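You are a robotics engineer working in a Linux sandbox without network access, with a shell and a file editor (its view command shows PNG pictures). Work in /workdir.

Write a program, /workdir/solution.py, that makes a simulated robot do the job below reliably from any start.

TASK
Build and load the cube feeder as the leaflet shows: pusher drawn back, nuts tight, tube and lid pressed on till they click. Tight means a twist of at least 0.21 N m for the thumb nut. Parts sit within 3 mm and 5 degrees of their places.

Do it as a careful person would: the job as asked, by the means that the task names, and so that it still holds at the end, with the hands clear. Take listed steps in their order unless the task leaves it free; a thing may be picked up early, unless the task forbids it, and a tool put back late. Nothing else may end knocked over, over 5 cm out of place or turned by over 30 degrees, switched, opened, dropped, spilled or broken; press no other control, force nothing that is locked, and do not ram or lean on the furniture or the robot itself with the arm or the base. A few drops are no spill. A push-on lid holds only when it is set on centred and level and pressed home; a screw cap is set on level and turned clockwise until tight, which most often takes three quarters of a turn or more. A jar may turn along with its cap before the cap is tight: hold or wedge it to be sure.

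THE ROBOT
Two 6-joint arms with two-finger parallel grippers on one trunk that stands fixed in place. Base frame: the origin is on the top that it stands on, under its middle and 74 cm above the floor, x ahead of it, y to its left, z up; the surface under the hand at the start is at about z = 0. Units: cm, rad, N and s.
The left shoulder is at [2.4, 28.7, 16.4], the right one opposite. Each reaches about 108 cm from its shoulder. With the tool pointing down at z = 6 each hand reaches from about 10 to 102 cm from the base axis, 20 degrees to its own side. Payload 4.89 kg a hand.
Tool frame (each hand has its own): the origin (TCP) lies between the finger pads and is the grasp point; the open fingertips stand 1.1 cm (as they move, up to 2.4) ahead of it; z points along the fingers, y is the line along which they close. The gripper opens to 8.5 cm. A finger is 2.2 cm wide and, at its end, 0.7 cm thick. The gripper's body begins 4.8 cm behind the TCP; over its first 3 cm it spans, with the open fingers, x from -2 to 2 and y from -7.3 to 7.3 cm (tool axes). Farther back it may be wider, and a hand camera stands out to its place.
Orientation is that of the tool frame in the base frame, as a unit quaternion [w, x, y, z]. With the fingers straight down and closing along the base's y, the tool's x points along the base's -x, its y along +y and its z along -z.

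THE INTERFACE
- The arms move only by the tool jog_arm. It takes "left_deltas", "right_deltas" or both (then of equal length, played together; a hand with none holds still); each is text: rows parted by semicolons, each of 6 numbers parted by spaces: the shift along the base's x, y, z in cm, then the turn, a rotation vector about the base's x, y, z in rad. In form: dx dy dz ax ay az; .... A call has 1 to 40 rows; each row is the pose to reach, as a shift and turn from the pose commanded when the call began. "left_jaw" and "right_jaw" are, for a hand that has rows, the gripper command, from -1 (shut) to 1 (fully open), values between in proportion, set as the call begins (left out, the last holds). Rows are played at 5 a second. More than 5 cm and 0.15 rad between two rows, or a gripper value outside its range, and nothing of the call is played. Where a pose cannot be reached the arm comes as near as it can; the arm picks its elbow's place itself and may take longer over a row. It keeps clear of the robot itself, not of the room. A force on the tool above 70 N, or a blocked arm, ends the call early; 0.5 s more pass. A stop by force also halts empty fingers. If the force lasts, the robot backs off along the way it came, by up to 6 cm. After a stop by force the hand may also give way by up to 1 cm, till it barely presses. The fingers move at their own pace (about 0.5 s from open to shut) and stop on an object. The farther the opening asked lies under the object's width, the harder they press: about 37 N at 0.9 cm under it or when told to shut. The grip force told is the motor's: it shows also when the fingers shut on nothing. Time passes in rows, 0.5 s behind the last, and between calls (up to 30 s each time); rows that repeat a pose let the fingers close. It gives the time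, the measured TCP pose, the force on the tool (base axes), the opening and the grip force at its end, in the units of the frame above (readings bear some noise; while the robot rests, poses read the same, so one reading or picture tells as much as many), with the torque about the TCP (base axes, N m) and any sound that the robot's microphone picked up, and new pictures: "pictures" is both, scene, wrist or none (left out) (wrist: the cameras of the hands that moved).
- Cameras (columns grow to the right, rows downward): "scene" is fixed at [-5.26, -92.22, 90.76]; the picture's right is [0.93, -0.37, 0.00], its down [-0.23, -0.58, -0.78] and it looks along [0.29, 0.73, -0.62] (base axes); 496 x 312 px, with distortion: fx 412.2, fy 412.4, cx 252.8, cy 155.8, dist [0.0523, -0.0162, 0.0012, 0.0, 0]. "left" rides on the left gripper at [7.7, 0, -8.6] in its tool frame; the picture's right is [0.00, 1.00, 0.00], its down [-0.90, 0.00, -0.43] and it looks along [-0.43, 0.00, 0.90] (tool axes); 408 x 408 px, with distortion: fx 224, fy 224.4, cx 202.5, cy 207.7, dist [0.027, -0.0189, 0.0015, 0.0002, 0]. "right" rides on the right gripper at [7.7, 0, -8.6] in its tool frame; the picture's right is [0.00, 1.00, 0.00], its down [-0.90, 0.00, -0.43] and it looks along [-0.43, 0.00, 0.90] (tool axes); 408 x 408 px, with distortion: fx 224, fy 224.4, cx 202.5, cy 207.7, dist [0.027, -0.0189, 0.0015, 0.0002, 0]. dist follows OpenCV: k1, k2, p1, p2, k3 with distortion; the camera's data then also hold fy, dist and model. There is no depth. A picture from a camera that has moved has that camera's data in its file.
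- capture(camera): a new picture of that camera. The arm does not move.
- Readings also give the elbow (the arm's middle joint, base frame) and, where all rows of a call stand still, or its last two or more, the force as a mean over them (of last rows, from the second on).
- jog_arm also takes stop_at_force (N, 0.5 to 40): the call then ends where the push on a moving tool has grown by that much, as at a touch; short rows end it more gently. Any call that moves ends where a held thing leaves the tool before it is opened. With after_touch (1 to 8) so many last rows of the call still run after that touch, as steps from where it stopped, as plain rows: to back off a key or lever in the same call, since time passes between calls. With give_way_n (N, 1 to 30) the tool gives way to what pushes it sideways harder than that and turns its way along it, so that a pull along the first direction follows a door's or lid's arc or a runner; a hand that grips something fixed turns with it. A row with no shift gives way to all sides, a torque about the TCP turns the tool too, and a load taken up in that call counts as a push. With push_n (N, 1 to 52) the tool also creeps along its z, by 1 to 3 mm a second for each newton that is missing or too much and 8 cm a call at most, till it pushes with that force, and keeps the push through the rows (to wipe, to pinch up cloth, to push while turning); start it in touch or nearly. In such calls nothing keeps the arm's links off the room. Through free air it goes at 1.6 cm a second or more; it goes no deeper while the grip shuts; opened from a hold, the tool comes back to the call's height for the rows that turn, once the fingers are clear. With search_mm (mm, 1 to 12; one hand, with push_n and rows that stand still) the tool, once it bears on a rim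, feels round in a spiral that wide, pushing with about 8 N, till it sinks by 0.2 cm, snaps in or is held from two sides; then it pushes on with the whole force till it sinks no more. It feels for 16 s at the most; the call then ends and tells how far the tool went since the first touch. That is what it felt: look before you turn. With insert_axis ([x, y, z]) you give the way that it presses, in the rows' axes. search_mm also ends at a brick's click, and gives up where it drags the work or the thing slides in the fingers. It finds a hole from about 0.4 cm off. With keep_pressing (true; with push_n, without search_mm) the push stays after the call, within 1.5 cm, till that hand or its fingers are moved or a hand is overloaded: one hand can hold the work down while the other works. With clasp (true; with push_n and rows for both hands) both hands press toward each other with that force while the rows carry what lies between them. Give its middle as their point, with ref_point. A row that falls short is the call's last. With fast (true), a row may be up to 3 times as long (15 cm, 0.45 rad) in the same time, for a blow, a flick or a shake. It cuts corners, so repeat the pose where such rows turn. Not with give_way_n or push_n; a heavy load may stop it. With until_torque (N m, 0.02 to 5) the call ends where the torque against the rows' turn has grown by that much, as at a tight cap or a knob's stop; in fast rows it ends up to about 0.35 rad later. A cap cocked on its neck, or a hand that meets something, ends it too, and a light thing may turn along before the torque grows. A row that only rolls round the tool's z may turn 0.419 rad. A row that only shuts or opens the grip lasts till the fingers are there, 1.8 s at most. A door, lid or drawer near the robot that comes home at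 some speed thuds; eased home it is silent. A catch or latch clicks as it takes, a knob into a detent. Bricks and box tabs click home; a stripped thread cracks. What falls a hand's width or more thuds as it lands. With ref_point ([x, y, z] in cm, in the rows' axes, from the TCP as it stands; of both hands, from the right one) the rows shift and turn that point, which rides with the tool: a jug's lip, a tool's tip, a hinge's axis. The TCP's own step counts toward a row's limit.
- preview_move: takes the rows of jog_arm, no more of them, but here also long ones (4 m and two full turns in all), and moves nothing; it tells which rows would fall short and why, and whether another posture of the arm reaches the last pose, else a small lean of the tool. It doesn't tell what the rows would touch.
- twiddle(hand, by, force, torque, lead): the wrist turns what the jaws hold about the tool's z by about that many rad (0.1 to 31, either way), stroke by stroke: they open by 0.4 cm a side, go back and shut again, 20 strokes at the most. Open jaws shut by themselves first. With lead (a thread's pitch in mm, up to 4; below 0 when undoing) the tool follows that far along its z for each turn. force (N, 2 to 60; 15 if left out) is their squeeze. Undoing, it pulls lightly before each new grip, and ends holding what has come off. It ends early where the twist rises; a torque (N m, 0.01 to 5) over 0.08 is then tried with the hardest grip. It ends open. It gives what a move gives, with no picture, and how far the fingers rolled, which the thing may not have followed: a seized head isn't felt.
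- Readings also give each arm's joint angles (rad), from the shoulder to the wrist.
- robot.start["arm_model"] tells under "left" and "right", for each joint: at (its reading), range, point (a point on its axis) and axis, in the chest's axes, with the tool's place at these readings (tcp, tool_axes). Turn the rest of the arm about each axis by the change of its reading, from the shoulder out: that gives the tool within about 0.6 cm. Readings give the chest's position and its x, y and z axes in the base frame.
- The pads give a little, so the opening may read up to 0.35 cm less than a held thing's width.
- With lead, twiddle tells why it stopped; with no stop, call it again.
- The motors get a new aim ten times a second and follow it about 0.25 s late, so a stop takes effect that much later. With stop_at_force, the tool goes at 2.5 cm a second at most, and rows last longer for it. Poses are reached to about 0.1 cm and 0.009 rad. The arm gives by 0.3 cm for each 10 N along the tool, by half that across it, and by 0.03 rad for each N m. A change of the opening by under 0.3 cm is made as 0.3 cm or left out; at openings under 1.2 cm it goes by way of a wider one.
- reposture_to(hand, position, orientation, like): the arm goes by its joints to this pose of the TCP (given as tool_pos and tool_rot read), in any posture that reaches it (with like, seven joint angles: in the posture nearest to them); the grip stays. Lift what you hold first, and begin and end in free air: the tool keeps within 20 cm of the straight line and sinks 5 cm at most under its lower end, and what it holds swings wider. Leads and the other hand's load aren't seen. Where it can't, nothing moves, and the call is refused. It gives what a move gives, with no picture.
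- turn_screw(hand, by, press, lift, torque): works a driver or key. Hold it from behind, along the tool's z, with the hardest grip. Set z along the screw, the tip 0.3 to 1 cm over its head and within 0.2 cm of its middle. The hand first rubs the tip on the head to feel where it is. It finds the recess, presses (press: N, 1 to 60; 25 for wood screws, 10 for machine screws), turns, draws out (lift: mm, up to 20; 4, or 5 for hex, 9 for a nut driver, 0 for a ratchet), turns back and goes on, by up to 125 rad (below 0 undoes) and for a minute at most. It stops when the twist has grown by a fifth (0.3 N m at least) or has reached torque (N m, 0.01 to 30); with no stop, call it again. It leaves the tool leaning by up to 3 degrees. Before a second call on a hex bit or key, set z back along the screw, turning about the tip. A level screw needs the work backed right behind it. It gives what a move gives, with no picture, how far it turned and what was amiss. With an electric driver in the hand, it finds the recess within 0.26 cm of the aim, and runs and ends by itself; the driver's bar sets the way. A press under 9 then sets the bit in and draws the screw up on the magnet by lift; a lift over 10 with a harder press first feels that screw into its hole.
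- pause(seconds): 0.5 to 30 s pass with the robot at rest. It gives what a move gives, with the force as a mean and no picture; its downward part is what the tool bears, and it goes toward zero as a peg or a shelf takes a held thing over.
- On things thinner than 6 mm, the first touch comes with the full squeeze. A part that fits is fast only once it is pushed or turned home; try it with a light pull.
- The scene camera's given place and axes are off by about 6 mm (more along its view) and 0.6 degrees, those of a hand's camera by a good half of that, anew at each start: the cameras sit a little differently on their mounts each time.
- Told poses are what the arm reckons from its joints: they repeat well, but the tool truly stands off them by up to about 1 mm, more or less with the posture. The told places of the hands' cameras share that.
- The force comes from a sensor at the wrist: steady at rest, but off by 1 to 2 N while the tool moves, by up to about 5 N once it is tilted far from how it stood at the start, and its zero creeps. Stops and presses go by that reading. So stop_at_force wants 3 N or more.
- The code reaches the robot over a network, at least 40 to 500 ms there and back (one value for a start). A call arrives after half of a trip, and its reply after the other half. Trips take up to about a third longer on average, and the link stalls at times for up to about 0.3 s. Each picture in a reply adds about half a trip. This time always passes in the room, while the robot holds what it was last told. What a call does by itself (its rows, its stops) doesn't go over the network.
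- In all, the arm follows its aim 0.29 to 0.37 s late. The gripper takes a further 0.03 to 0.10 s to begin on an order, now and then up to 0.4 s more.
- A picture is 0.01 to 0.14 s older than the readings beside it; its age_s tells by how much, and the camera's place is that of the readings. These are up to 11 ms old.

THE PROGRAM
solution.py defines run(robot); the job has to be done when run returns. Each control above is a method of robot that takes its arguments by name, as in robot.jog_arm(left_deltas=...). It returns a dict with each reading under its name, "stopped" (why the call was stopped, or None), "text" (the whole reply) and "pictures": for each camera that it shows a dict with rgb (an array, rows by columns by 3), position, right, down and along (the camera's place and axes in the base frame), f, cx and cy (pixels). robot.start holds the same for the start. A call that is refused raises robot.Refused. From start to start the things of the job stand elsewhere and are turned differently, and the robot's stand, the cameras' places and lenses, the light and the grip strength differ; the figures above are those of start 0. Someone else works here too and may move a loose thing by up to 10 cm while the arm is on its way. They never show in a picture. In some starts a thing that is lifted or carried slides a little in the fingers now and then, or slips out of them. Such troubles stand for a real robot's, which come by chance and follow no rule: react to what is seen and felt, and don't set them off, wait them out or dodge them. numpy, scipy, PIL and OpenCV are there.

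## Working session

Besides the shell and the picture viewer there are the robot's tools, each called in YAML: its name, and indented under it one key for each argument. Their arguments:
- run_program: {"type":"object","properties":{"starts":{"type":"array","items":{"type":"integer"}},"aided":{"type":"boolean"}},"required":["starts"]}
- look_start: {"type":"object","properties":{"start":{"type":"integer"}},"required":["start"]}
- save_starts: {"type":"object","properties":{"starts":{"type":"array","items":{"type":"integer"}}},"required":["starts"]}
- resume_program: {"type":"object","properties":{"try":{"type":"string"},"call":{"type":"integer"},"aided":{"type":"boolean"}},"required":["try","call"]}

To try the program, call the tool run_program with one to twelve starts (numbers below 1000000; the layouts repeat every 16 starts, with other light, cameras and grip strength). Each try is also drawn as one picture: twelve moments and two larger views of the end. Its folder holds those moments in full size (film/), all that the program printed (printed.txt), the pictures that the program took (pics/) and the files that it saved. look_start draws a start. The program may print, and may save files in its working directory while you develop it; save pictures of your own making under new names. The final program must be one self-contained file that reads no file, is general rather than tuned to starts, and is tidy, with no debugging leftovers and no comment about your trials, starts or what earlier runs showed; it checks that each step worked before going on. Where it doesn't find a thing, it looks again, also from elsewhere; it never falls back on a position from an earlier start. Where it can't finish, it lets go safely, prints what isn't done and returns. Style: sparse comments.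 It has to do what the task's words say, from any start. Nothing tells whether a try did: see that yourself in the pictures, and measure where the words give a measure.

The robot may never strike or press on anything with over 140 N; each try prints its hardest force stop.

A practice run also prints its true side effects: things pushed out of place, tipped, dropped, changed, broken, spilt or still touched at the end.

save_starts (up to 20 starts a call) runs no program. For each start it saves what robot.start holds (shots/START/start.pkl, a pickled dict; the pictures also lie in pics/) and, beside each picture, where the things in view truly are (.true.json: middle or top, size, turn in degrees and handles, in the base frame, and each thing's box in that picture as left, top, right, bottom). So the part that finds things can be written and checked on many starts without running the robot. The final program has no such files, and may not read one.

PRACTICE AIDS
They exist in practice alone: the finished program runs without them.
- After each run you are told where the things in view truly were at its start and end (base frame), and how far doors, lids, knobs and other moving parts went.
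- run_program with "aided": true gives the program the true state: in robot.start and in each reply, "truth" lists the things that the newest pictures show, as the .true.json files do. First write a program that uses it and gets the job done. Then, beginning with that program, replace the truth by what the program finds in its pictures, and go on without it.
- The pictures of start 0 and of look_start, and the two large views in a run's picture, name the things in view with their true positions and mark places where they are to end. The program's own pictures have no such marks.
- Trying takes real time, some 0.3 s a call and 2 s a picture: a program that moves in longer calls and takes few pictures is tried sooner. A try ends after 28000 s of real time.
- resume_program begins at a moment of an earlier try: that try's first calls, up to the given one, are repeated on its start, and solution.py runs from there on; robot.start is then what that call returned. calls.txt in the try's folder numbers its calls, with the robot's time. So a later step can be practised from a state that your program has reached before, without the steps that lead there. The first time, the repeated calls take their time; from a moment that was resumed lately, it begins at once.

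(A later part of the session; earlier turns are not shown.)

```bash
cd /workdir/dev; cat p2_vision.py
```

```text
# ---------------------------------------------------------------- pictures

WOOD_TINT = np.array([0.32, -0.33])


class Eye:
    """What has been learnt about a hand camera: its mount error, lens scale and the board's colour in it."""

    def __init__(self):
        self.mount, self.zoom, self.tint = np.eye(4), 1.0, None


def step_up(x, width):
    return np.clip(0.5 + x / width, 0, 1)


class View:
    def __init__(self, picture, tool, width, eye):
        self.tool, self.width, self.eye = tool, width, eye
        self.lens = [float(picture[k]) for k in ("f", "fy", "cx", "cy")] + list(picture["dist"])
        u, _, vt = np.linalg.svd(np.array([picture["right"], picture["down"], picture["along"]], float).T)
        self.told = pose(picture["position"])
        self.told[:3, :3] = u @ vt
        self.image = cv2.GaussianBlur(np.asarray(picture["rgb"], np.float32), (0, 0), 0.6)
        self.size = np.array(self.image.shape[1::-1])
        self.fingers = finger_solids(width)
        self.free = self._free_pixels()
        self.masks = self._classify()

    @property
    def camera(self):
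        return self.told @ self.eye.mount

    def gradients(self):
        image = cv2.GaussianBlur(self.image, (0, 0), 1.0)
        return cv2.Sobel(image, -1, 1, 0) / 8, cv2.Sobel(image, -1, 0, 1) / 8

    def project(self, X):
        f, fy, cx, cy, k1, k2, p1, p2, k3 = self.lens
        Y = apply(inv(self.camera), np.atleast_2d(X))
        depth = np.maximum(Y[:, 2], 0.3)
        x, y = Y[:, 0] / depth, Y[:, 1] / depth
        r2 = np.minimum(x * x + y * y, 2.0)
        g = 1 + r2 * (k1 + r2 * (k2 + r2 * k3))
        return np.c_[f * (x * g + 2 * p1 * x * y + p2 * (r2 + 2 * x * x)),
                     fy * (y * g + p1 * (r2 + 2 * y * y) + 2 * p2 * x * y)] * self.eye.zoom + (cx, cy)

    def point_at(self, uv, z):
        f, fy, cx, cy = self.lens[:4]
        K = np.array([[f * self.eye.zoom, 0, cx], [0, fy * self.eye.zoom, cy], [0, 0, 1]])
        xy = cv2.undistortPoints(np.array([[uv]], float), K, np.array(self.lens[4:], float))[0, 0]
        origin, ray = self.camera[:3, 3], self.camera[:3, :3] @ np.r_[xy, 1]
        return origin + ray * (z - origin[2]) / min(ray[2], -0.05)

    def scale_at(self, point):
        return self.lens[0] / max(apply(inv(self.camera), point)[2], 1.0)

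    def draw(self, solids, T):
        mask = np.zeros(self.image.shape[:2], np.uint8)
        uv = np.clip(self.project(apply(T, np.vstack([s.corners for s in solids]))), -2000, 2000)
        for corners in np.split(uv, np.cumsum([len(s.corners) for s in solids])[:-1]):
            cv2.fillConvexPoly(mask, cv2.convexHull(np.round(corners * 16).astype(np.int32)), 1, shift=4)
        return mask

    def lookup(self, mask, uv):
        ij = np.round(uv).astype(int)
        inside = ((ij >= 3) & (ij < self.size - 3)).all(1)
        ij = np.clip(ij, 0, self.size - 1)
        return np.where(inside, mask[ij[:, 1], ij[:, 0]], 0)

    def sees(self, X):
        return self.lookup(self.free, self.project(X)) > 0

    def _free_pixels(self):
        flanks = [box(-1, 1, s * self.width / 2, s * 16, -6, reach_of(self.width) - 4.4) for s in (1, -1)]
        hand = self.draw(self.fingers + flanks, self.tool)
        hand[int(0.92 * self.size[1]):] = 1
        return 1 - cv2.dilate(hand, np.ones((9, 9), np.uint8))

    def _classify(self):
        """Soft masks of the kit's colours, from log colour ratios taken against the board's."""
        logs = np.log(cv2.GaussianBlur(self.image, (0, 0), 0.5) + 4)
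        u, v, light = logs[..., 0] - logs[..., 1], logs[..., 2] - logs[..., 1], logs.mean(2)
        usable = (self.free > 0) & (light > 4.0)
        if self.eye.tint is None:
            counts, us, vs = np.histogram2d(u[usable], v[usable], 60, [(-0.6, 0.6), (-0.8, 0.4)])
            counts = cv2.GaussianBlur(counts, (0, 0), 1)
            wood = np.roll(cv2.GaussianBlur(counts, (0, 0), 1), np.round(-WOOD_TINT / 0.02).astype(int), (0, 1))
            i, j = np.unravel_index((counts * wood).argmax(), counts.shape)
            self.eye.tint = np.array([us[i:i + 2].mean(), vs[j:j + 2].mean()])
        board = usable & (np.hypot(u - self.eye.tint[0], v - self.eye.tint[1]) < 0.05)
        if board.sum() > 8000:
            self.eye.tint = np.array([np.median(u[board]), np.median(v[board])])
        u, v = u - self.eye.tint[0], v - self.eye.tint[1]
        from_wood = np.hypot(u - WOOD_TINT[0], v - WOOD_TINT[1])
        ground = board | (usable & (from_wood < 0.1))
        light = light - (np.median(light[ground]) if ground.sum() > 500 else 5.0)
        around = cv2.morphologyEx(np.minimum(light, 0.05), cv2.MORPH_CLOSE, np.ones((61, 61), np.uint8))
        shade = np.maximum(around, -0.3) - light
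        grey = step_up(v + 0.2, 0.08) * step_up(0.16 - v, 0.08) * step_up(u + 0.12, 0.08) * step_up(0.36 - u, 0.08)
        masks = {
            "blue": step_up(v - 0.14, 0.1),
            "green": step_up(-u - 0.17, 0.15) * step_up(-v - 0.14, 0.1),
            "red": step_up(u - 0.58, 0.2) * step_up(v + 0.42, 0.1),
            "yellow": step_up(-v - 0.62, 0.15) * step_up(0.45 - u, 0.06) * step_up(u + 0.05, 0.1),
            "orange": step_up(-v - 0.54, 0.12) * step_up(u - 0.37, 0.06),
            "dark": grey * step_up(shade - 0.42 + 2 * (np.minimum(u, 0.14) - 0.06), 0.15),
            "white": grey * step_up(u - 0.06, 0.04) * step_up(light + 0.12, 0.15),
            "board": step_up(0.075 - np.hypot(u, v), 0.04) * step_up(0.6 - shade, 0.15),
            "wood": step_up(0.15 - from_wood, 0.05)}
        masks["plate"] = masks["dark"]
        return {name: mask.astype(np.float32) for name, mask in masks.items()}

    def discount_plate(self, assembly):
        """Against the base's dark plate, only what is darker still counts as dark."""
        region = self.draw(BASE.solids[:1], assembly[0][1]) > 0
        for shape, T in assembly[1:]:
            region &= self.draw(shape.solids, T) == 0
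        light, plate = np.log(self.image + 4).mean(2), region & (self.masks["plate"] > 0.5) & (self.free > 0)
        if plate.sum() > 200:
            self.masks["dark"][region] *= step_up(np.median(light[plate]) - 0.2 - light[region], 0.15)


# ---------------------------------------------------------------- model fitting

def visible_edges(view, shape, T, blockers, held):
    """The model's edge points that show in this view, with their pixels and their normals there."""
    X, eye = apply(T, shape.points), view.camera[:3, 3]
    uv = view.project(X)
    keep = np.flatnonzero(view.lookup(np.ones_like(view.free) if held else view.free, uv))
    own_eye = apply(inv(T), eye)
    P = shape.points[keep]
    ray = (P - own_eye) / np.linalg.norm(P - own_eye, axis=1)[:, None]
    hidden = shape.blocks(P, own_eye) | (shape.smooth[keep] & (shape.distance(P + 0.03 * ray, True) < 0))
    keep = keep[~hidden]
    for other, place in blockers:
        back = inv(place)
        keep = keep[~other.blocks(apply(back, X[keep]), apply(back, eye), 0.1)]
    if held:
        back = inv(view.tool)
        for finger in view.fingers:
            keep = keep[~finger.blocks(apply(back, X[keep]), apply(back, eye), 0.1)]
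    along = view.project(X[keep] + 0.02 * shape.tangents[keep] @ T[:3, :3].T) - uv[keep]
    length = np.linalg.norm(along, axis=1)
    long = length > 0.006 * view.scale_at(T[:3, 3])
    normals = np.c_[-along[long, 1], along[long, 0]] / length[long, None]
    return X[keep[long]], uv[keep[long]], normals


def nearest_edges(image, uv, normals, reach, falling):
    """Offset and strength of the best step in the image along each normal."""
    s = np.arange(-reach - 1, reach + 1.01, 0.25)
    tangents = normals[:, ::-1] * (-1, 1)
    line = uv[:, None] + s[None, :, None] * normals[:, None]
    profile = sum(cv2.remap(image, (line + k * tangents[:, None]).astype(np.float32), None, cv2.INTER_CUBIC,
                            borderMode=cv2.BORDER_REPLICATE) for k in (-1, 0, 1)) / 3
    change = profile[:, :-4] - profile[:, 4:]
    g = 60 * change if falling else np.linalg.norm(change, axis=2)
    s = s[2:-2]
    peak = (g[:, 1:-1] >= g[:, :-2]) & (g[:, 1:-1] > g[:, 2:])
    merit = np.where(peak, np.sqrt(np.maximum(g[:, 1:-1], 0)) * np.exp(-(s[1:-1] / reach) ** 2), 0)
    i, j = np.arange(len(uv)), merit.argmax(1) + 1
    a, b, c = g[i, j - 1], g[i, j], g[i, j + 1]
    offset = s[j] + 0.125 * np.clip((a - c) / np.minimum(a - 2 * b + c, -1e-6), -1, 1)
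    return offset, np.where(merit.max(1) > 0, b, 0)


def measure(view, shape, T, reach, colour=None, blockers=(), held=False):
    """Edge offsets in pixels, their weights, and how they change with the point's place.

    With a colour, only the outline is matched, to that colour's mask."""
    X, uv, normals = visible_edges(view, shape, T, blockers, held)
    if colour and len(X):
        mask = view.draw(shape.solids, T)
        side = view.lookup(mask, uv - 1.5 * normals).astype(int) - view.lookup(mask, uv + 1.5 * normals)
        X, uv, normals = X[side != 0], uv[side != 0], (normals * side[:, None])[side != 0]
    if not len(X):
        return X, np.zeros(0), np.zeros(0), np.zeros((0, 3)), np.zeros(0)
    offset, strength = nearest_edges(view.masks[colour] if colour else view.image, uv, normals, reach, bool(colour))
    Y = apply(inv(view.camera), X)
    radial = (normals * Y[:, :2]).sum(1) / Y[:, 2]
    slope = (np.c_[normals, -radial] * (view.lens[0] / Y[:, 2:])) @ view.camera[:3, :3].T
    return X, offset, np.clip((strength - 3) / 10, 0, 1), slope, radial * view.lens[0]


def robust_step(J, offset, weight, reach, prior, pull):
    """Least squares that discounts stray edges. The prior is a weight matrix that draws the step to pull."""
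    step = np.zeros(J.shape[1])
    for scale in (reach, 0.5 * reach, 0.3 * reach, 0.3 * reach):
        w = weight / (1 + ((offset - J @ step) / scale) ** 2)
        step = np.linalg.solve(J.T @ (J * w[:, None]) + prior, J.T @ (w * offset) + prior @ pull)
    return step


def nudged(T, pivot, step):
    return pose(pivot + step[:3], step[3:6]) @ pose(-pivot) @ T


LOOSE = (3, 3, 1, 0.4, 0.4, 1)
FLAT = (3, 3, 0.004, 0.0003, 0.0003, 1)


def align(shape, T, views, reaches, spread=LOOSE, anchor=None, axes=np.eye(3), **options):
    """Moves the model onto the pictures' edges, held near anchor by spread (shifts, turns) along axes."""
    anchor = T if anchor is None else anchor
    A = np.kron(np.eye(2), axes)
    prior = A @ np.diag(1 / np.square(spread)) @ A.T
    for reach in reaches:
        pivot = apply(T, shape.middle)
        X, offset, weight, slope, _ = map(np.concatenate, zip(*[measure(v, shape, T, reach, **options) for v in views]))
        J = np.c_[slope, np.cross(X - pivot, slope)]
        pull = np.r_[apply(anchor, shape.middle) - pivot, turn_between(T, anchor)]
        T = nudged(T, pivot, robust_step(J, offset, weight, reach, prior, pull))
    return T


def support(shape, T, views, **options):
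    """The share of the model's visible edges that the pictures bear out."""
    _, offset, weight, _, _ = map(np.concatenate, zip(*[measure(v, shape, T, 1.5, **options) for v in views]))
    return float((np.minimum(2 * weight, 1) * np.exp(-(offset / 0.9) ** 2)).sum() / max(len(offset), 25))


def stencil(view, shape, T):
    """The model's silhouette and a band around it."""
    inside = view.draw(shape.solids, T)
    size = 2 * int(np.clip(0.35 * view.scale_at(T[:3, 3]), 2, 6)) + 1
    return inside, cv2.dilate(inside, np.ones((size, size), np.uint8)) - inside


def open_pixels(view, blockers):
    free = view.free
    for other, place in blockers:
        free = free & (1 - view.draw(other.solids, place))
    return free


def coverage(part, T, views, blockers=(), unseen=0.0):
    """How well the silhouette is filled with the part's colour, less what spills over: 1 at best."""
    scores = []
    for view in views:
        free, mask = open_pixels(view, blockers) > 0, view.masks[part.colour]
        inside, band = (m > 0 for m in stencil(view, part.shape, T))
        if (inside & free).sum() > max(20, 0.4 * inside.sum()) and (band & free).any():
            scores.append(mask[inside & free].mean() - mask[band & free].mean())
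    return float(np.mean(scores)) if scores else unseen


def rest_at(shape, R, xy, floor):
    corners = apply(R, shape.corners)
    middle = apply(R, shape.middle)
    return placed(R, (xy[0] - middle[0], xy[1] - middle[1], floor - corners[:, 2].min()))


def slide_to_match(part, T, view, signed, radius):
    """Shifts the model over the ground to where its silhouette best matches the mask."""
    inside, band = stencil(view, part.shape, T)
    x, y, w, h = cv2.boundingRect(inside + band)
    if inside.sum() < 10:
        return -1.0, T
    kernel = (inside / inside.sum() - band / max(band.sum(), 1))[y:y + h, x:x + w].astype(np.float32)
    centre = apply(T, part.shape.centre)
    r = int(min(radius * view.scale_at(centre), 60))
    match = cv2.matchTemplate(signed[y + 60 - r:y + 60 + h + r, x + 60 - r:x + 60 + w + r], kernel, cv2.TM_CCORR)
    _, score, _, best = cv2.minMaxLoc(match)
    return score, shifted(T, view.point_at(view.project(centre)[0] + best - r, centre[2]) - centre)


def recognise(part, views, uv, floor, bed_gap, blockers, finalists, seed=None):
    """The best pose of the part near pixel uv of the first view, and its score."""
    first, shape = views[0], part.shape
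    mask = np.where(open_pixels(first, blockers) > 0, first.masks[part.colour], np.float32(0.3))
    mask = cv2.copyMakeBorder(mask, 60, 60, 60, 60, cv2.BORDER_CONSTANT, value=0.3)
    tried = []
    for R in part.rests:
        T = rest_at(shape, R, (0, 0), floor)
        centre = apply(T, shape.centre)
        score, T = slide_to_match(part, shifted(T, first.point_at(uv, centre[2]) - centre), first, mask, 2.0)
        tried.append((score, T))
    tried = sorted(tried, key=lambda t: -t[0])[:5 * finalists]
    tried = sorted(tried, key=lambda t: -t[0] - 2 * coverage(part, t[1], views[1:], blockers))
    starts = [] if seed is None else [seed]
    for _, T in tried:
        if len(starts) < finalists and all(turn_apart(part, T, S) > 0.3 for S in starts):
            starts.append(T)
    results = []
    for T in starts:
        px = np.clip(0.6 * first.scale_at(T[:3, 3]), 4, 10)
        T = align(shape, T, views, (px, px, 0.7 * px, 0.5 * px, 2.5), colour=part.colour, blockers=blockers)
        T = align(shape, T, views, (2.5, 2, 1.5, 1.2), blockers=blockers)
        gap = bed_gap(apply(T, shape.hull))
        afloat = max(0, gap - 0.5, -2 * (gap + 0.3))
        score = (coverage(part, T, views, blockers) + support(shape, T, views, blockers=blockers)) / 2
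        results.append((score - 0.15 * afloat - 0.02 * tilt_of(part.most_upright(T)), part.most_upright(T)))
    return max(results, key=lambda r: r[0])


def turn_apart(part, A, B):
    traces = [np.sum((A @ S)[:3, :3] * B[:3, :3]) for S in part.symmetries]
    return float(np.arccos(np.clip((max(traces) - 1) / 2, -1, 1)))


def blobs(view, part, blockers=()):
    """Pixels at the middles of patches of the part's colour that are about its size."""
    mask = ((view.masks[part.colour] > 0.5) & (open_pixels(view, blockers) > 0)).astype(np.uint8)
    mask = cv2.morphologyEx(mask, cv2.MORPH_OPEN, np.ones((2, 2), np.uint8))
    count, labels, stats, middles = cv2.connectedComponentsWithStats(mask)
    full = PI * part.shape.radius ** 2
    found = []
    for k in range(1, count):
        scale = view.scale_at(view.point_at(middles[k], 2.0))
        area = stats[k, cv2.CC_STAT_AREA] / scale ** 2
        if 0.06 * full < area < 6 * full:
            found.append(middles[k])
        if 0.9 * full < area < 6 * full:
            pixels = np.argwhere(labels == k)[:, ::-1]
            axis = np.linalg.svd(pixels - middles[k], full_matrices=False)[2][0]
            side = (pixels - middles[k]) @ axis > 0
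            found += [pixels[side].mean(0), pixels[~side].mean(0)]
    return found


def edge_strength(view, uv, normals):
    """How strong the picture's edges are along these normals; uv holds one row of pixels for each try."""
    across = sum(cv2.remap(g, uv.astype(np.float32), None, cv2.INTER_LINEAR) * normals[:, k, None]
                 for k, g in enumerate(view.gradients))
    return np.sqrt(np.minimum(np.linalg.norm(across, axis=2), 25))


def best_shift(view, shape, T, reach):
    """The shift in pixels that lays most of the model's edges on edges of the picture."""
    _, uv, normals = visible_edges(view, shape, T, (), False)
    if len(uv) < 25:
        return np.zeros(2)
    shifts = np.array(list(itertools.product(np.arange(-reach, reach + 0.1, 1.0), repeat=2)))
    return shifts[edge_strength(view, uv[None, ::2] + shifts[:, None], normals[::2]).sum(1).argmax()]


def overlap(shape, grip, width):
    """How far a held part can slide down before it leaves the pads."""
    X = apply(grip, shape.hull)
    touching = (np.abs(X[:, 0]) < 1.2) & (np.abs(X[:, 1]) > width / 2 - 0.4)
    return float(np.clip(reach_of(width) - X[touching, 2].min(initial=9), 0, 3.75))


def slid_poses(view, shape, grip):
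    """Where a held part may be if it has slid or swung between the pads: the best match for each swing."""
    depth = overlap(shape, grip, view.width)
    pivot = np.array([0, 0, reach_of(view.width) - min(depth / 2, 1.5)])
    shifts = np.array(list(itertools.product(np.arange(-1, 1.1, 0.125), [0], np.arange(-0.25, depth + 0.1, 0.125))))
    shifts, found = shifts @ view.tool[:3, :3].T, []
    for swing in np.radians(np.arange(-42, 43, 6)):
        T = view.tool @ pose(pivot, (0, swing, 0)) @ pose(-pivot) @ grip
        X, _, normals = visible_edges(view, shape, T, (), True)
        uv = view.project((X[None, ::2] + shifts[:, None]).reshape(-1, 3))
        seen = view.lookup(view.free, uv).reshape(len(shifts), -1)
        strength = (seen * edge_strength(view, uv.reshape(len(shifts), -1, 2), normals[::2])).sum(1) / (seen.sum(1) + 8)
        found.append((strength.max(), shifted(T, shifts[strength.argmax()])))
    return [T for _, T in sorted(found, key=lambda f: -f[0])[:8]]


def measure_grip(view, part, grip):
    """The held part's pose in the tool, and its score. The grip as taken is kept unless another is clearly better."""
    shape, axes = part.shape, view.tool[:3, :3]

    def fit(T, reaches, spread):
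        T = align(shape, T, [view], reaches, spread, axes=axes, held=True)
        return (support(shape, T, [view], held=True) + coverage(part, T, [view], unseen=0.5)) / 2, inv(view.tool) @ T

    kept = fit(view.tool @ grip, (3, 2.5, 2, 1.5, 1.2), (0.004, 0.05, 0.5, 1e-4, 1e-4, 1e-3))
    slid = max((fit(T, (2, 1.5, 1.2), (0.1, 0.03, 0.1, 1e-4, 0.04, 1e-3)) for T in slid_poses(view, shape, grip)),
               key=lambda f: f[0])
    note("in hand", part.name, *[(round(s, 2), (apply(G, shape.middle) - apply(grip, shape.middle)).round(2).tolist(), round(np.degrees(turn_between(grip, G)[1]))) for s, G in (kept, slid)])
    differs = norm(apply(slid[1], shape.middle) - apply(kept[1], shape.middle)) > 0.25 or norm(turn_between(slid[1], kept[1])) > 0.06
    return slid if differs and slid[0] > kept[0] + 0.07 else kept


def face_height(views, T, colour, heights):
    """How far above T two views agree best on a small level patch of this colour, and how well."""
    patch = np.array(list(itertools.product(*[np.arange(-0.7, 0.71, 0.07)] * 2, [0])))
    matches = []
    for z in heights:
        uvs = [view.project(apply(T, patch + z * UP))[None].astype(np.float32) for view in views]
        a, b = (cv2.remap(view.image, uv, None, cv2.INTER_LINEAR)[0].mean(1) for view, uv in zip(views, uvs))
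        share = min(view.lookup(view.masks[colour], uv[0]).mean() for view, uv in zip(views, uvs))
        matches.append((np.corrcoef(a, b)[0, 1] * min(share / 0.12, 1), z))
    return max(matches)


def calibrate(eye, shape, T, views, height_spread):
    """Fits the camera's mount and lens scale along with the pose of a thing seen from several sides."""
    anchor = T
    spread = np.r_[3, 3, height_spread, 0.01, 0.01, 1, 0.5, 0.5, 0.7, 0.01, 0.01, 0.01, 0.003]
    for reach in (18, 12, 8, 5, 4, 3, 2, 1.5, 1.2, 1.2):
        pivot, rows = apply(T, shape.middle), []
        for view in views:
            X, offset, weight, slope, radial = measure(view, shape, T, reach)
            if reach > 6:
                offset = visible_edges(view, shape, T, (), False)[2] @ best_shift(view, shape, T, reach)
                weight = np.full(len(X), 0.1)
            own_slope, Y = slope @ view.camera[:3, :3], apply(inv(view.camera), X)
            rows.append((np.c_[slope, np.cross(X - pivot, slope), -own_slope, -np.cross(Y, own_slope), radial],
                         offset, 0.1 * weight))
        pull = np.r_[apply(anchor, shape.middle) - pivot, turn_between(T, anchor),
                     -eye.mount[:3, 3], turn_between(eye.mount, np.eye(4)), 1 - eye.zoom]
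        step = robust_step(*map(np.concatenate, zip(*rows)), reach, np.diag(1 / spread ** 2), pull)
        T = nudged(T, pivot, step)
        eye.mount = eye.mount @ pose(step[6:9], step[9:12])
        eye.zoom += step[12]
    return T


# ---------------------------------------------------------------- maps of the bench

CELL = 0.4
MAP_X, MAP_Y = np.arange(4, 76, CELL), np.arange(-70, 60, CELL)


def cell_point(i, j):
    return np.array([MAP_X[0] + CELL * i, MAP_Y[0] + CELL * j])


def colour_share(views, names, X):
    """The named colours' share at these points, mostly as seen from overhead, and whether each was seen at all."""
    total, weight = np.zeros(len(X)), np.zeros(len(X))
    for view in views:
        uv, rays = view.project(X), view.camera[:3, 3] - X
        w = view.lookup(view.free, uv) * (rays[:, 2] / np.linalg.norm(rays, axis=1)) ** 12
        total += w * view.lookup(sum(view.masks[name] for name in names), uv)
        weight += w
    return (total / np.maximum(weight, 1e-9)).astype(np.float32), weight > 0


def ground_map(views, names, z):
    x, y = np.meshgrid(MAP_X, MAP_Y, indexing="ij")
    return [layer.reshape(x.shape) for layer in colour_share(views, names, np.c_[x.ravel(), y.ravel(), np.full(x.size, z)])]


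def largest_patch(share, closing):
    mask = cv2.morphologyEx((share > 0.5).astype(np.uint8), cv2.MORPH_OPEN, np.ones((3, 3), np.uint8))
    mask = cv2.morphologyEx(mask, cv2.MORPH_CLOSE, np.ones((closing, closing), np.uint8))
    count, labels, stats, _ = cv2.connectedComponentsWithStats(mask)
    if count < 2:
        return np.zeros((0, 2))
    return cell_point(*np.nonzero(labels == 1 + stats[1:, cv2.CC_STAT_AREA].argmax())).T


def find_board(views):
    cells = largest_patch(ground_map(views, ["board"], BOARD_TOP)[0], 9)
    if len(cells) * CELL ** 2 < 600:
        return None
    middle, sides, angle = cv2.minAreaRect(cells.astype(np.float32))
    if abs(max(sides) - BOARD_SIZE[1]) > 5:
        return None
    T = pose((*middle, 0), (0, 0, wrap(np.radians(angle) + (PI / 2 if sides[0] > sides[1] else 0), PI)))
    return align(BOARD, T, views, (7, 5, 4, 3, 2, 1.5), FLAT)


def find_leaflet(views, board):
    """The middle of the leaflet's lower edge, where the bare table ends behind the board; x points behind it."""
    xs, ys = np.arange(BOARD_SIZE[0] / 2 + 0.8, 28, 0.2), np.arange(-36, 36.1, 0.5)
    grid, found = np.array(list(itertools.product(xs, ys, [0]))), []
    for T in (board @ rot_z(a) for a in np.radians(np.arange(-9, 9.1, 1))):
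        wood = colour_share(views, ["wood"], apply(T, grid))[0].reshape(len(xs), len(ys))
        steps = [wood[max(i - 5, 0):i].mean(0) - wood[i:i + 8].mean(0) for i in range(1, len(xs) - 8)]
        spans = np.array([np.convolve(step, np.ones(85) / 85, "valid") for step in steps])
        i, j = np.unravel_index(spans.argmax(), spans.shape)
        found.append((spans[i, j], T @ pose((xs[i + 1], ys[j + 42], 0))))
    score, T = max(found, key=lambda f: f[0])
    return T if score > 0.4 else None


def base_guesses(views):
    """Likely poses of the base, from its dark plate and its light blocks and walls."""
    x, y = np.meshgrid(*[np.arange(-28, 29) * CELL] * 2, indexing="ij")
    layers = [ground_map(views, names, BOARD_TOP + z)[0]
              for names, z in ((["plate"], FLOOR), (["white", "blue"], BLOCK_TOP), (["white"], 1.8))]
    guesses = []
    for yaw in np.radians(np.arange(0, 360, 5)):
        a, b = x * np.cos(yaw) + y * np.sin(yaw), np.abs(y * np.cos(yaw) - x * np.sin(yaw))
        plate, middle = (np.abs(a) < 8.4) & (b < 5.6), np.abs(a - CHUTE_X) < 2.4
        rim = (np.abs(a) < 9.6) & (b < 6.8) & ~plate
        wings = plate & ~middle & (b > 2.3)
        blocks = middle & (b > 1.5) & (b < 5.3)
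        walls = ~middle & (np.abs(a + 0.3) < 7.8) & (b < 2.1) & ((b > 1.5) | (np.abs(a + 0.3) > 7.15))
        pairs = ((wings, rim), (blocks, wings), (walls, wings))
        score = sum(cv2.filter2D(layer, -1, (on / on.sum() - off / off.sum()).astype(np.float32))
                    for layer, (on, off) in zip(layers, pairs))
        i, j = np.unravel_index(score.argmax(), score.shape)
        guesses.append((score[i, j], pose((*cell_point(i, j), BOARD_TOP), (0, 0, yaw))))
    guesses.sort(key=lambda g: -g[0])
    best = [T for score, T in guesses[:2] if score > 0.7]
    return best + [T @ pose((shift, 0, 0)) @ rot_z(PI) for T in best[:1] for shift in (0, 2 * CHUTE_X)]
```

```bash
cd /workdir/dev; cat p3_motion.py
```

```text
# ---------------------------------------------------------------- arms

class Trouble(Exception):
    """A step did not go as planned and may be tried again."""


def screw(point, axis, angle):
    T = np.eye(4)
    T[:3, :3] = cv2.Rodrigues(axis * angle)[0]
    T[:3, 3] = point - T[:3, :3] @ point
    return T


def least_distance(A, B):
    return np.linalg.norm(A[:, None] - B[None], axis=2).min()


def rods(*points):
    return np.vstack([np.linspace(a, b, 12) for a, b in zip(points, points[1:])])


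def upper_links(joints):
    return rods(joints[0] * (1, 1, 0), joints[0], joints[1], joints[2] + joints[1] - joints[0])


MAST = rods(np.zeros(3), 30 * UP, 60 * UP)
HAND_TIPS = [(8, 0, -10), (0, 6, -5), (0, -6, -5), (0, 4, 0), (0, -4, 0), (0, 0, -14)]


class Arm:
    def __init__(self, robot, side, readings):
        self.robot, self.side, self.readings, self.eye = robot, side, readings, Eye()
        self.sign = 1 if side == "left" else -1
        self.part = self.grasp = self.grip = None
        self.calibrated = False
        self.missed, self.heard = [], ""
        model = robot.start["arm_model"][side]
        chest = pose(robot.start["chest position"])
        chest[:3, :3] = np.array(robot.start["chest axes"], float).T
        self.live = [i for i, axis in enumerate(model["axis"]) if norm(axis) > 0.5]
        self.points = apply(chest, np.array(model["point"])[self.live])
        self.axes = np.array([chest[:3, :3] @ model["axis"][i] / norm(model["axis"][i]) for i in self.live])
        self.q0, self.range = np.array(model["at"])[self.live], np.array(model["range"])[self.live]
        self.tool0 = self.tool
        self.roll_sign = np.sign(self.axes[-1] @ self.tool0[:3, 2])
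        self.rest = placed(DOWN, (40, self.sign * 44, 30))
        self.neighbour = upper_links(self.forward(self.inverse(self.rest))[2]) * (1, -1, 1)

    def reading(self, name):
        return self.readings[f"{self.side}_{name}"]

    @property
    def tool(self):
        w, x, y, z = self.reading("tool_rot")
        return pose(self.reading("tool_pos"), Rotation.from_quat([x, y, z, w]).as_rotvec())

    @property
    def width(self):
        return float(np.clip(self.reading("grip_width"), 0, FULL_OPEN))

    @property
    def force(self):
        return np.array(self.reading("force"), float)

    @property
    def twist(self):
        """The torque that resists a clockwise turn of the tool."""
        return -float(self.tool[:3, 2] @ self.reading("ft_torque"))

    @property
    def joints(self):
        return np.array(self.reading("joint angles"), float)[self.live]

    @property
    def holding(self):
        return self.part is not None and self.width > self.grasp.width - 0.6 and self.reading("finger_force") > 5

    @property
    def overlap(self):
        return overlap(self.part.shape, self.grip, self.grasp.width)

    def forward(self, q):
        T, columns = np.eye(4), []
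        for point, axis, angle in zip(self.points, self.axes, q - self.q0):
            columns.append((apply(T, point), T[:3, :3] @ axis))
            T = T @ screw(point, axis, angle)
        T = T @ self.tool0
        points, axes = map(np.array, zip(*columns))
        return T, np.c_[np.cross(axes, T[:3, 3] - points) / 30, axes].T, points

    def inverse(self, goal):
        q = self.q0.copy()
        q[-1] += self.roll_sign * yaw_of(inv(self.tool0) @ goal)
        for _ in range(30):
            T, J, _ = self.forward(q)
            error = np.r_[(goal[:3, 3] - T[:3, 3]) / 30, turn_between(T, goal)]
            if norm(error) < 2e-3:
                q[-1] = wrap(q[-1])
                return q
            step = np.linalg.solve(J.T @ J + 1e-3 * np.eye(6), J.T @ error)
            q += step / max(1, np.abs(step).max() / 0.4)
        return None

    def clear_of_robot(self, q, spare):
        tool, _, joints = self.forward(q)
        own, wrist, hand = upper_links(joints), rods(*joints[3:]), apply(tool, HAND_TIPS)
        return all(least_distance(A, B) > least + spare for A, B, least in (
            (wrist[12:], own[:12], 19.6), (wrist[:12], own[:12], 15.5), (hand, own, 11.5), (wrist, MAST, 10),
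            (hand, MAST, 9), (wrist, self.neighbour, 18), (hand, self.neighbour, 12.5)))

    def solve(self, goal, spare=0.6, roll_margin=0.25):
        """Joint angles for this tool pose in the arm's own posture, or None where it cannot be taken."""
        if any(norm(goal[:3, 3] - T[:3, 3]) < 3 and norm(turn_between(goal, T)) < 0.25 for T in self.missed):
            return None
        q = self.inverse(goal)
        if q is None or abs(np.sin(q[4])) < 0.35 or q[3] > 3.0:
            return None
        margin = np.r_[np.full(5, 0.02 + 0.04 * spare), roll_margin]
        within = (q > self.range[:, 0] + margin) & (q < self.range[:, 1] - margin)
        return q if within.all() and self.clear_of_robot(q, spare) else None

    def call(self, control, **arguments):
        try:
            reply = getattr(self.robot, control)(**arguments)
        except self.robot.Refused as refusal:
            raise Trouble(f"{control} was refused: {refusal}")
        self.readings.update(reply)
        self.heard += str(reply.get("heard") or "")
        return reply

    def play(self, deltas, width=None, **options):
        if width is not None:
            options[f"{self.side}_jaw"] = float(np.clip(2 * width / FULL_OPEN - 1, -1, 1))
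        rows = ";".join(" ".join(f"{v:.4f}" for v in row) for row in deltas)
        return self.call("jog_arm", **{f"{self.side}_deltas": rows}, **options)

    def jog(self, goals, width=None, **options):
        start = self.tool
        return self.play([np.r_[T[:3, 3] - start[:3, 3], turn_between(start, T)] for T in goals], width, **options)

    def line(self, A, B, roll=0.0, stride=4.0):
        """Poses from A to B, on which the wrist's last joint takes the given roll."""
        unrolled = B @ rot_z(-roll)
        turn = norm(turn_between(A, unrolled)) + abs(roll)
        n = int(np.ceil(max(norm(B[:3, 3] - A[:3, 3]) / stride, turn / 0.135, 1)))
        return [blend(A, unrolled, s) @ rot_z(s * roll) for s in np.arange(1, n + 1) / n]

    def follow(self, goals, width=None):
        goals = list(goals)
        while goals:
            start, n = self.tool, min(len(goals), 40)
            if norm(goals[0][:3, 3] - start[:3, 3]) > 4.9 or norm(turn_between(start, goals[0])) > 0.148:
                goals = self.line(start, goals[0]) + goals[1:]
                continue
            stopped = self.jog(goals[:n], width)["stopped"]
            if stopped:
                raise Trouble(f"the {self.side} arm was stopped: {stopped}")
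            goals = goals[n:]

    def move(self, goal, width=None, stride=4.0):
        self.follow(self.line(self.tool, goal, stride=stride), width)

    def back_off(self, distance):
        self.move(self.tool @ pose((0, 0, -distance)), stride=1.5)

    def set_width(self, width):
        self.follow([self.tool] * 2, width)

    def feel(self, goal, force, stride=0.3):
        """Goes toward goal till the tool meets that force; tells whether it did."""
        stride = max(stride, norm(goal[:3, 3] - self.tool[:3, 3]) / 38)
        stopped = self.jog(self.line(self.tool, goal, stride=stride), stop_at_force=force)["stopped"]
        if stopped and "force" not in stopped:
            raise Trouble(f"the {self.side} arm was stopped: {stopped}")
        return bool(stopped)

    def press(self, force, seconds=1.0, **options):
        return self.play(np.zeros((int(5 * seconds), 6)), push_n=force, **options)

    def roll(self, angle, shift=np.zeros(3), width=None, **options):
        """Shifts while the fingers move, then rolls about the tool's own axis."""
        axis, n = self.tool[:3, 2], int(np.ceil(abs(angle) / 0.4))
        shares = np.r_[np.zeros(0 if width is None else 3), np.arange(1, n + 1) / max(n, 1)]
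        return self.play([np.r_[shift, s * angle * axis] for s in shares], width, **options)

    def steady_twist(self):
        self.call("pause", seconds=0.5)
        return self.twist

    def roll_left(self):
        """How far the wrist can still roll clockwise."""
        return self.range[-1, 1] - 0.12 - self.roll_sign * self.joints[-1]

    def settle(self, goal, point=(0, 0, 0), tolerance=0.035):
        """Trims the pose till this point of the tool stands over its goal."""
        for trial in range(6):
            error = apply(goal, point) - apply(self.tool, point)
            turn = turn_between(self.tool, goal)
            if norm(error[:2]) < tolerance + 0.006 * trial and abs(error[2]) < 0.12 and norm(turn) < 0.008:
                return
            gain = 1.0 if norm(error) > 0.15 else 0.7
            step = np.r_[gain * error, turn * (norm(turn) > 0.005)]
            self.move(nudged(self.tool, apply(self.tool, point), step), stride=1.0)

    def look(self):
        picture = self.call("capture", camera=self.side)["pictures"][self.side]
        return View(picture, self.tool, self.width, self.eye)


# ---------------------------------------------------------------- what is in the way

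class Bench:
    """Where things are, and how near a set of points comes to them."""

    def __init__(self):
        self.parts = kit_parts()
        self.board = self.leaflet = self.base = None
        self.clutter = np.zeros((len(MAP_X), len(MAP_Y)), np.float32)

    def assembly(self, without=None):
        return [(BASE, self.base)] + [(p.shape, p.pose) for p in self.parts.values() if p.fitted and p is not without]

    def things(self, without=None):
        things = [(p.shape, p.pose) for p in self.parts.values() if p.pose is not None and p is not without]
        if self.base is not None:
            things.append((BASE, self.base))
        if self.leaflet is not None:
            things.append((LEAFLET, self.leaflet @ rot_x(PI / 2)))
        return things

    def ground_gap(self, X):
        gap = X[:, 2]
        return gap if self.board is None else np.minimum(gap, BOARD.distance(apply(inv(self.board), X)))

    def bed_gap(self, X):
        """How far these points float over, or sink into, what a loose part may lie on."""
        return min([self.ground_gap(X).min()] + [shape.distance(apply(inv(T), X)).min() for shape, T in self.assembly()])

    def gap(self, X, without=None):
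        """Each point's distance from the nearest thing, the table and the board aside; 3 at most."""
        cells = np.round((X[:, :2] - cell_point(0, 0)) / CELL).astype(int)
        cells = np.clip(cells, 0, np.array(self.clutter.shape) - 1)
        heights = self.clutter[cells[:, 0], cells[:, 1]]
        gap = np.where(heights > 0, np.minimum(X[:, 2] - heights, 3.0), 3.0)
        for shape, T in self.things(without):
            local = apply(inv(T), X)
            near = np.linalg.norm(local - shape.middle, axis=1) < shape.radius + 3
            if near.any():
                gap[near] = np.minimum(gap[near], shape.distance(local[near]))
        return gap

    def room(self, T, points, without=None):
        """The hand's distance from the ground and from things, with more asked for its body."""
        X, extra = apply(T, points), np.clip(-0.2 * (points[:, 2] + 1), 0, 0.8)
        return (self.ground_gap(X) - extra).min(), (self.gap(X, without) - extra).min()

    def off_board(self, point):
        return (np.abs(apply(inv(self.board), (*point[:2], 0))[:2]) - np.array(BOARD_SIZE) / 2).max()

    def on_feeder(self, point):
        x, y, _ = apply(inv(self.base), point)
        return abs(x) < 9 and abs(y) < 6.2

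    def level_at(self, point):
        return BOARD_TOP if self.off_board(point) < 0 else 0.0

    def in_work_area(self, point):
        if self.off_board(point) > 16:
            return False
        x, y, _ = apply(inv(self.leaflet), point)
        return abs(y) > 21 or x < 0.5 * point[2] - 0.5

    def note_clutter(self, views):
        """Takes whatever is neither table, board nor part of the kit as standing in the way."""
        ground, seen = ground_map(views, ["wood", "board"], 0.6)
        cells = np.argwhere(seen & (ground < 0.3))
        X = np.c_[cell_point(*cells.T).T, np.zeros(len(cells))]
        known = BOARD.distance(apply(inv(self.board), X + 0.6 * UP)) < 1
        for view in views:
            drawn = sum(view.draw(shape.all_solids, T) for shape, T in self.things())
            known |= view.lookup(cv2.dilate(drawn, np.ones((7, 7), np.uint8)), view.project(X + 0.6 * UP)) > 0
        mask = np.zeros(ground.shape, np.uint8)
        mask[tuple(cells[~known].T)] = 1
        depth = cv2.distanceTransform(cv2.morphologyEx(mask, cv2.MORPH_OPEN, np.ones((2, 2), np.uint8)), cv2.DIST_L2, 3)
        heights = np.where(depth > 0, np.clip(3.5 * (depth * CELL - 0.6), 1.4, 8), 0).astype(np.float32)
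        self.clutter = cv2.dilate(heights, np.ones((3, 3), np.uint8))


# ---------------------------------------------------------------- grasps

X_AXIS, Y_AXIS = np.eye(3)[:2]


class Grasp:
    """The pads close along axis on a point of the part; their tips pass it by depth along approach."""

    def __init__(self, point, axis, width, approach, depth, play=0.8):
        self.width, self.depth = width, depth
        self.opening = min(width + 2 * play, FULL_OPEN)
        self.play = play
        self.tool = pose(np.asarray(point, float) + (depth - reach_of(width)) * approach)
        self.tool[:3, :3] = np.c_[np.cross(axis, approach), axis, approach]


def round_axes(n):
    return [R[:3, 0] for R in spins(n)]


def fitting_grasps(part):
    """Grasps from straight above, with which the part can be put in its place."""
    point, axes, width, depth = {
        PUSHER: ((-2.4, 0, 2.6), [Y_AXIS, -Y_AXIS], 2.8, 1.0),
        BRIDGE: ((0, 0, 1.4), round_axes(4), 4.2, 0.42),
        NUT: ((0, 0, 1.1), round_axes(24)[1::2], 2.9, 0.4),
        TUBE: ((0, 0, 6.1), round_axes(4), 4.0, 0.9),
        CUBE: ((0, 0, 2.0), round_axes(4), 2.5, 0.5),
        LID: ((0, 0, 0.7), round_axes(4), 4.7, 0.45)}[part.shape]
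    return [Grasp(point, axis, width, -UP, depth, play) for play in (0.9, 0.45) for axis in axes]


def pinches(part):
    """Every pair of faces that the pads can hold: their middle, their normal and their distance."""
    return {
        PUSHER: [((-1.5, 0, 1.3), Y_AXIS, 2.8), ((-2.72, 0, 3.4), Y_AXIS, 2.8), ((-2.72, 0, 3.8), X_AXIS, 1.55),
                 ((0, 0, 1.3), X_AXIS, 7.0), ((0.8, 0, 1.2), UP, 2.4)],
        BRIDGE: [((0, 0, 1.4), X_AXIS, 4.2), ((0, 0, 1.4), Y_AXIS, 4.2)]
        + [((0, y, 0.4), X_AXIS, 4.8) for y in (0, -3.8, 3.8)] + [((0, y, 0.4), UP, 0.8) for y in (-4, 4)],
        NUT: [((0, 0, 1.0), axis, 2.9) for axis in round_axes(24)[1:12:2]] + [((0, 0, 0.75), UP, 1.5)],
        TUBE: [((0, 0, z), axis, w) for axis in (X_AXIS, Y_AXIS) for z, w in ((6.1, 4.0), (3.3, 3.3), (1.2, 3.3))],
        CUBE: [((0, 0, 1.25), axis, 2.5) for axis in (X_AXIS, Y_AXIS, UP)],
        LID: [((0, 0, 0.6), axis, 4.7) for axis in (X_AXIS, Y_AXIS)]
        + [((0, 0, 1.9), axis, 1.85) for axis in round_axes(8)[:4]]}[part.shape]


def handling_grasps(part, most_lean):
    """Grasps from all round each pinch, for setting a part down elsewhere or another way up."""
    for point, axis, width in pinches(part):
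        first = X_AXIS if abs(axis[2]) > 0.5 else -UP
        shut = hand_points(width + 0.25)
        for lean, depth in itertools.product(np.radians(np.arange(0, 360, 15)), (1.0, 0.6, 0.3, 0.05)):
            approach = pose(turn=axis * lean)[:3, :3] @ first
            grasp = Grasp(point, axis, width, approach, depth)
            if lean_of(part.pose @ grasp.tool) < most_lean and part.shape.distance(apply(grasp.tool, shut)).min() > 0.02:
                for sense, play in itertools.product((1, -1), (0.8, 0.4)):
                    yield Grasp(point, sense * axis, width, approach, depth, play)


def lean_of(tool):
    return PI - tilt_of(tool)
```

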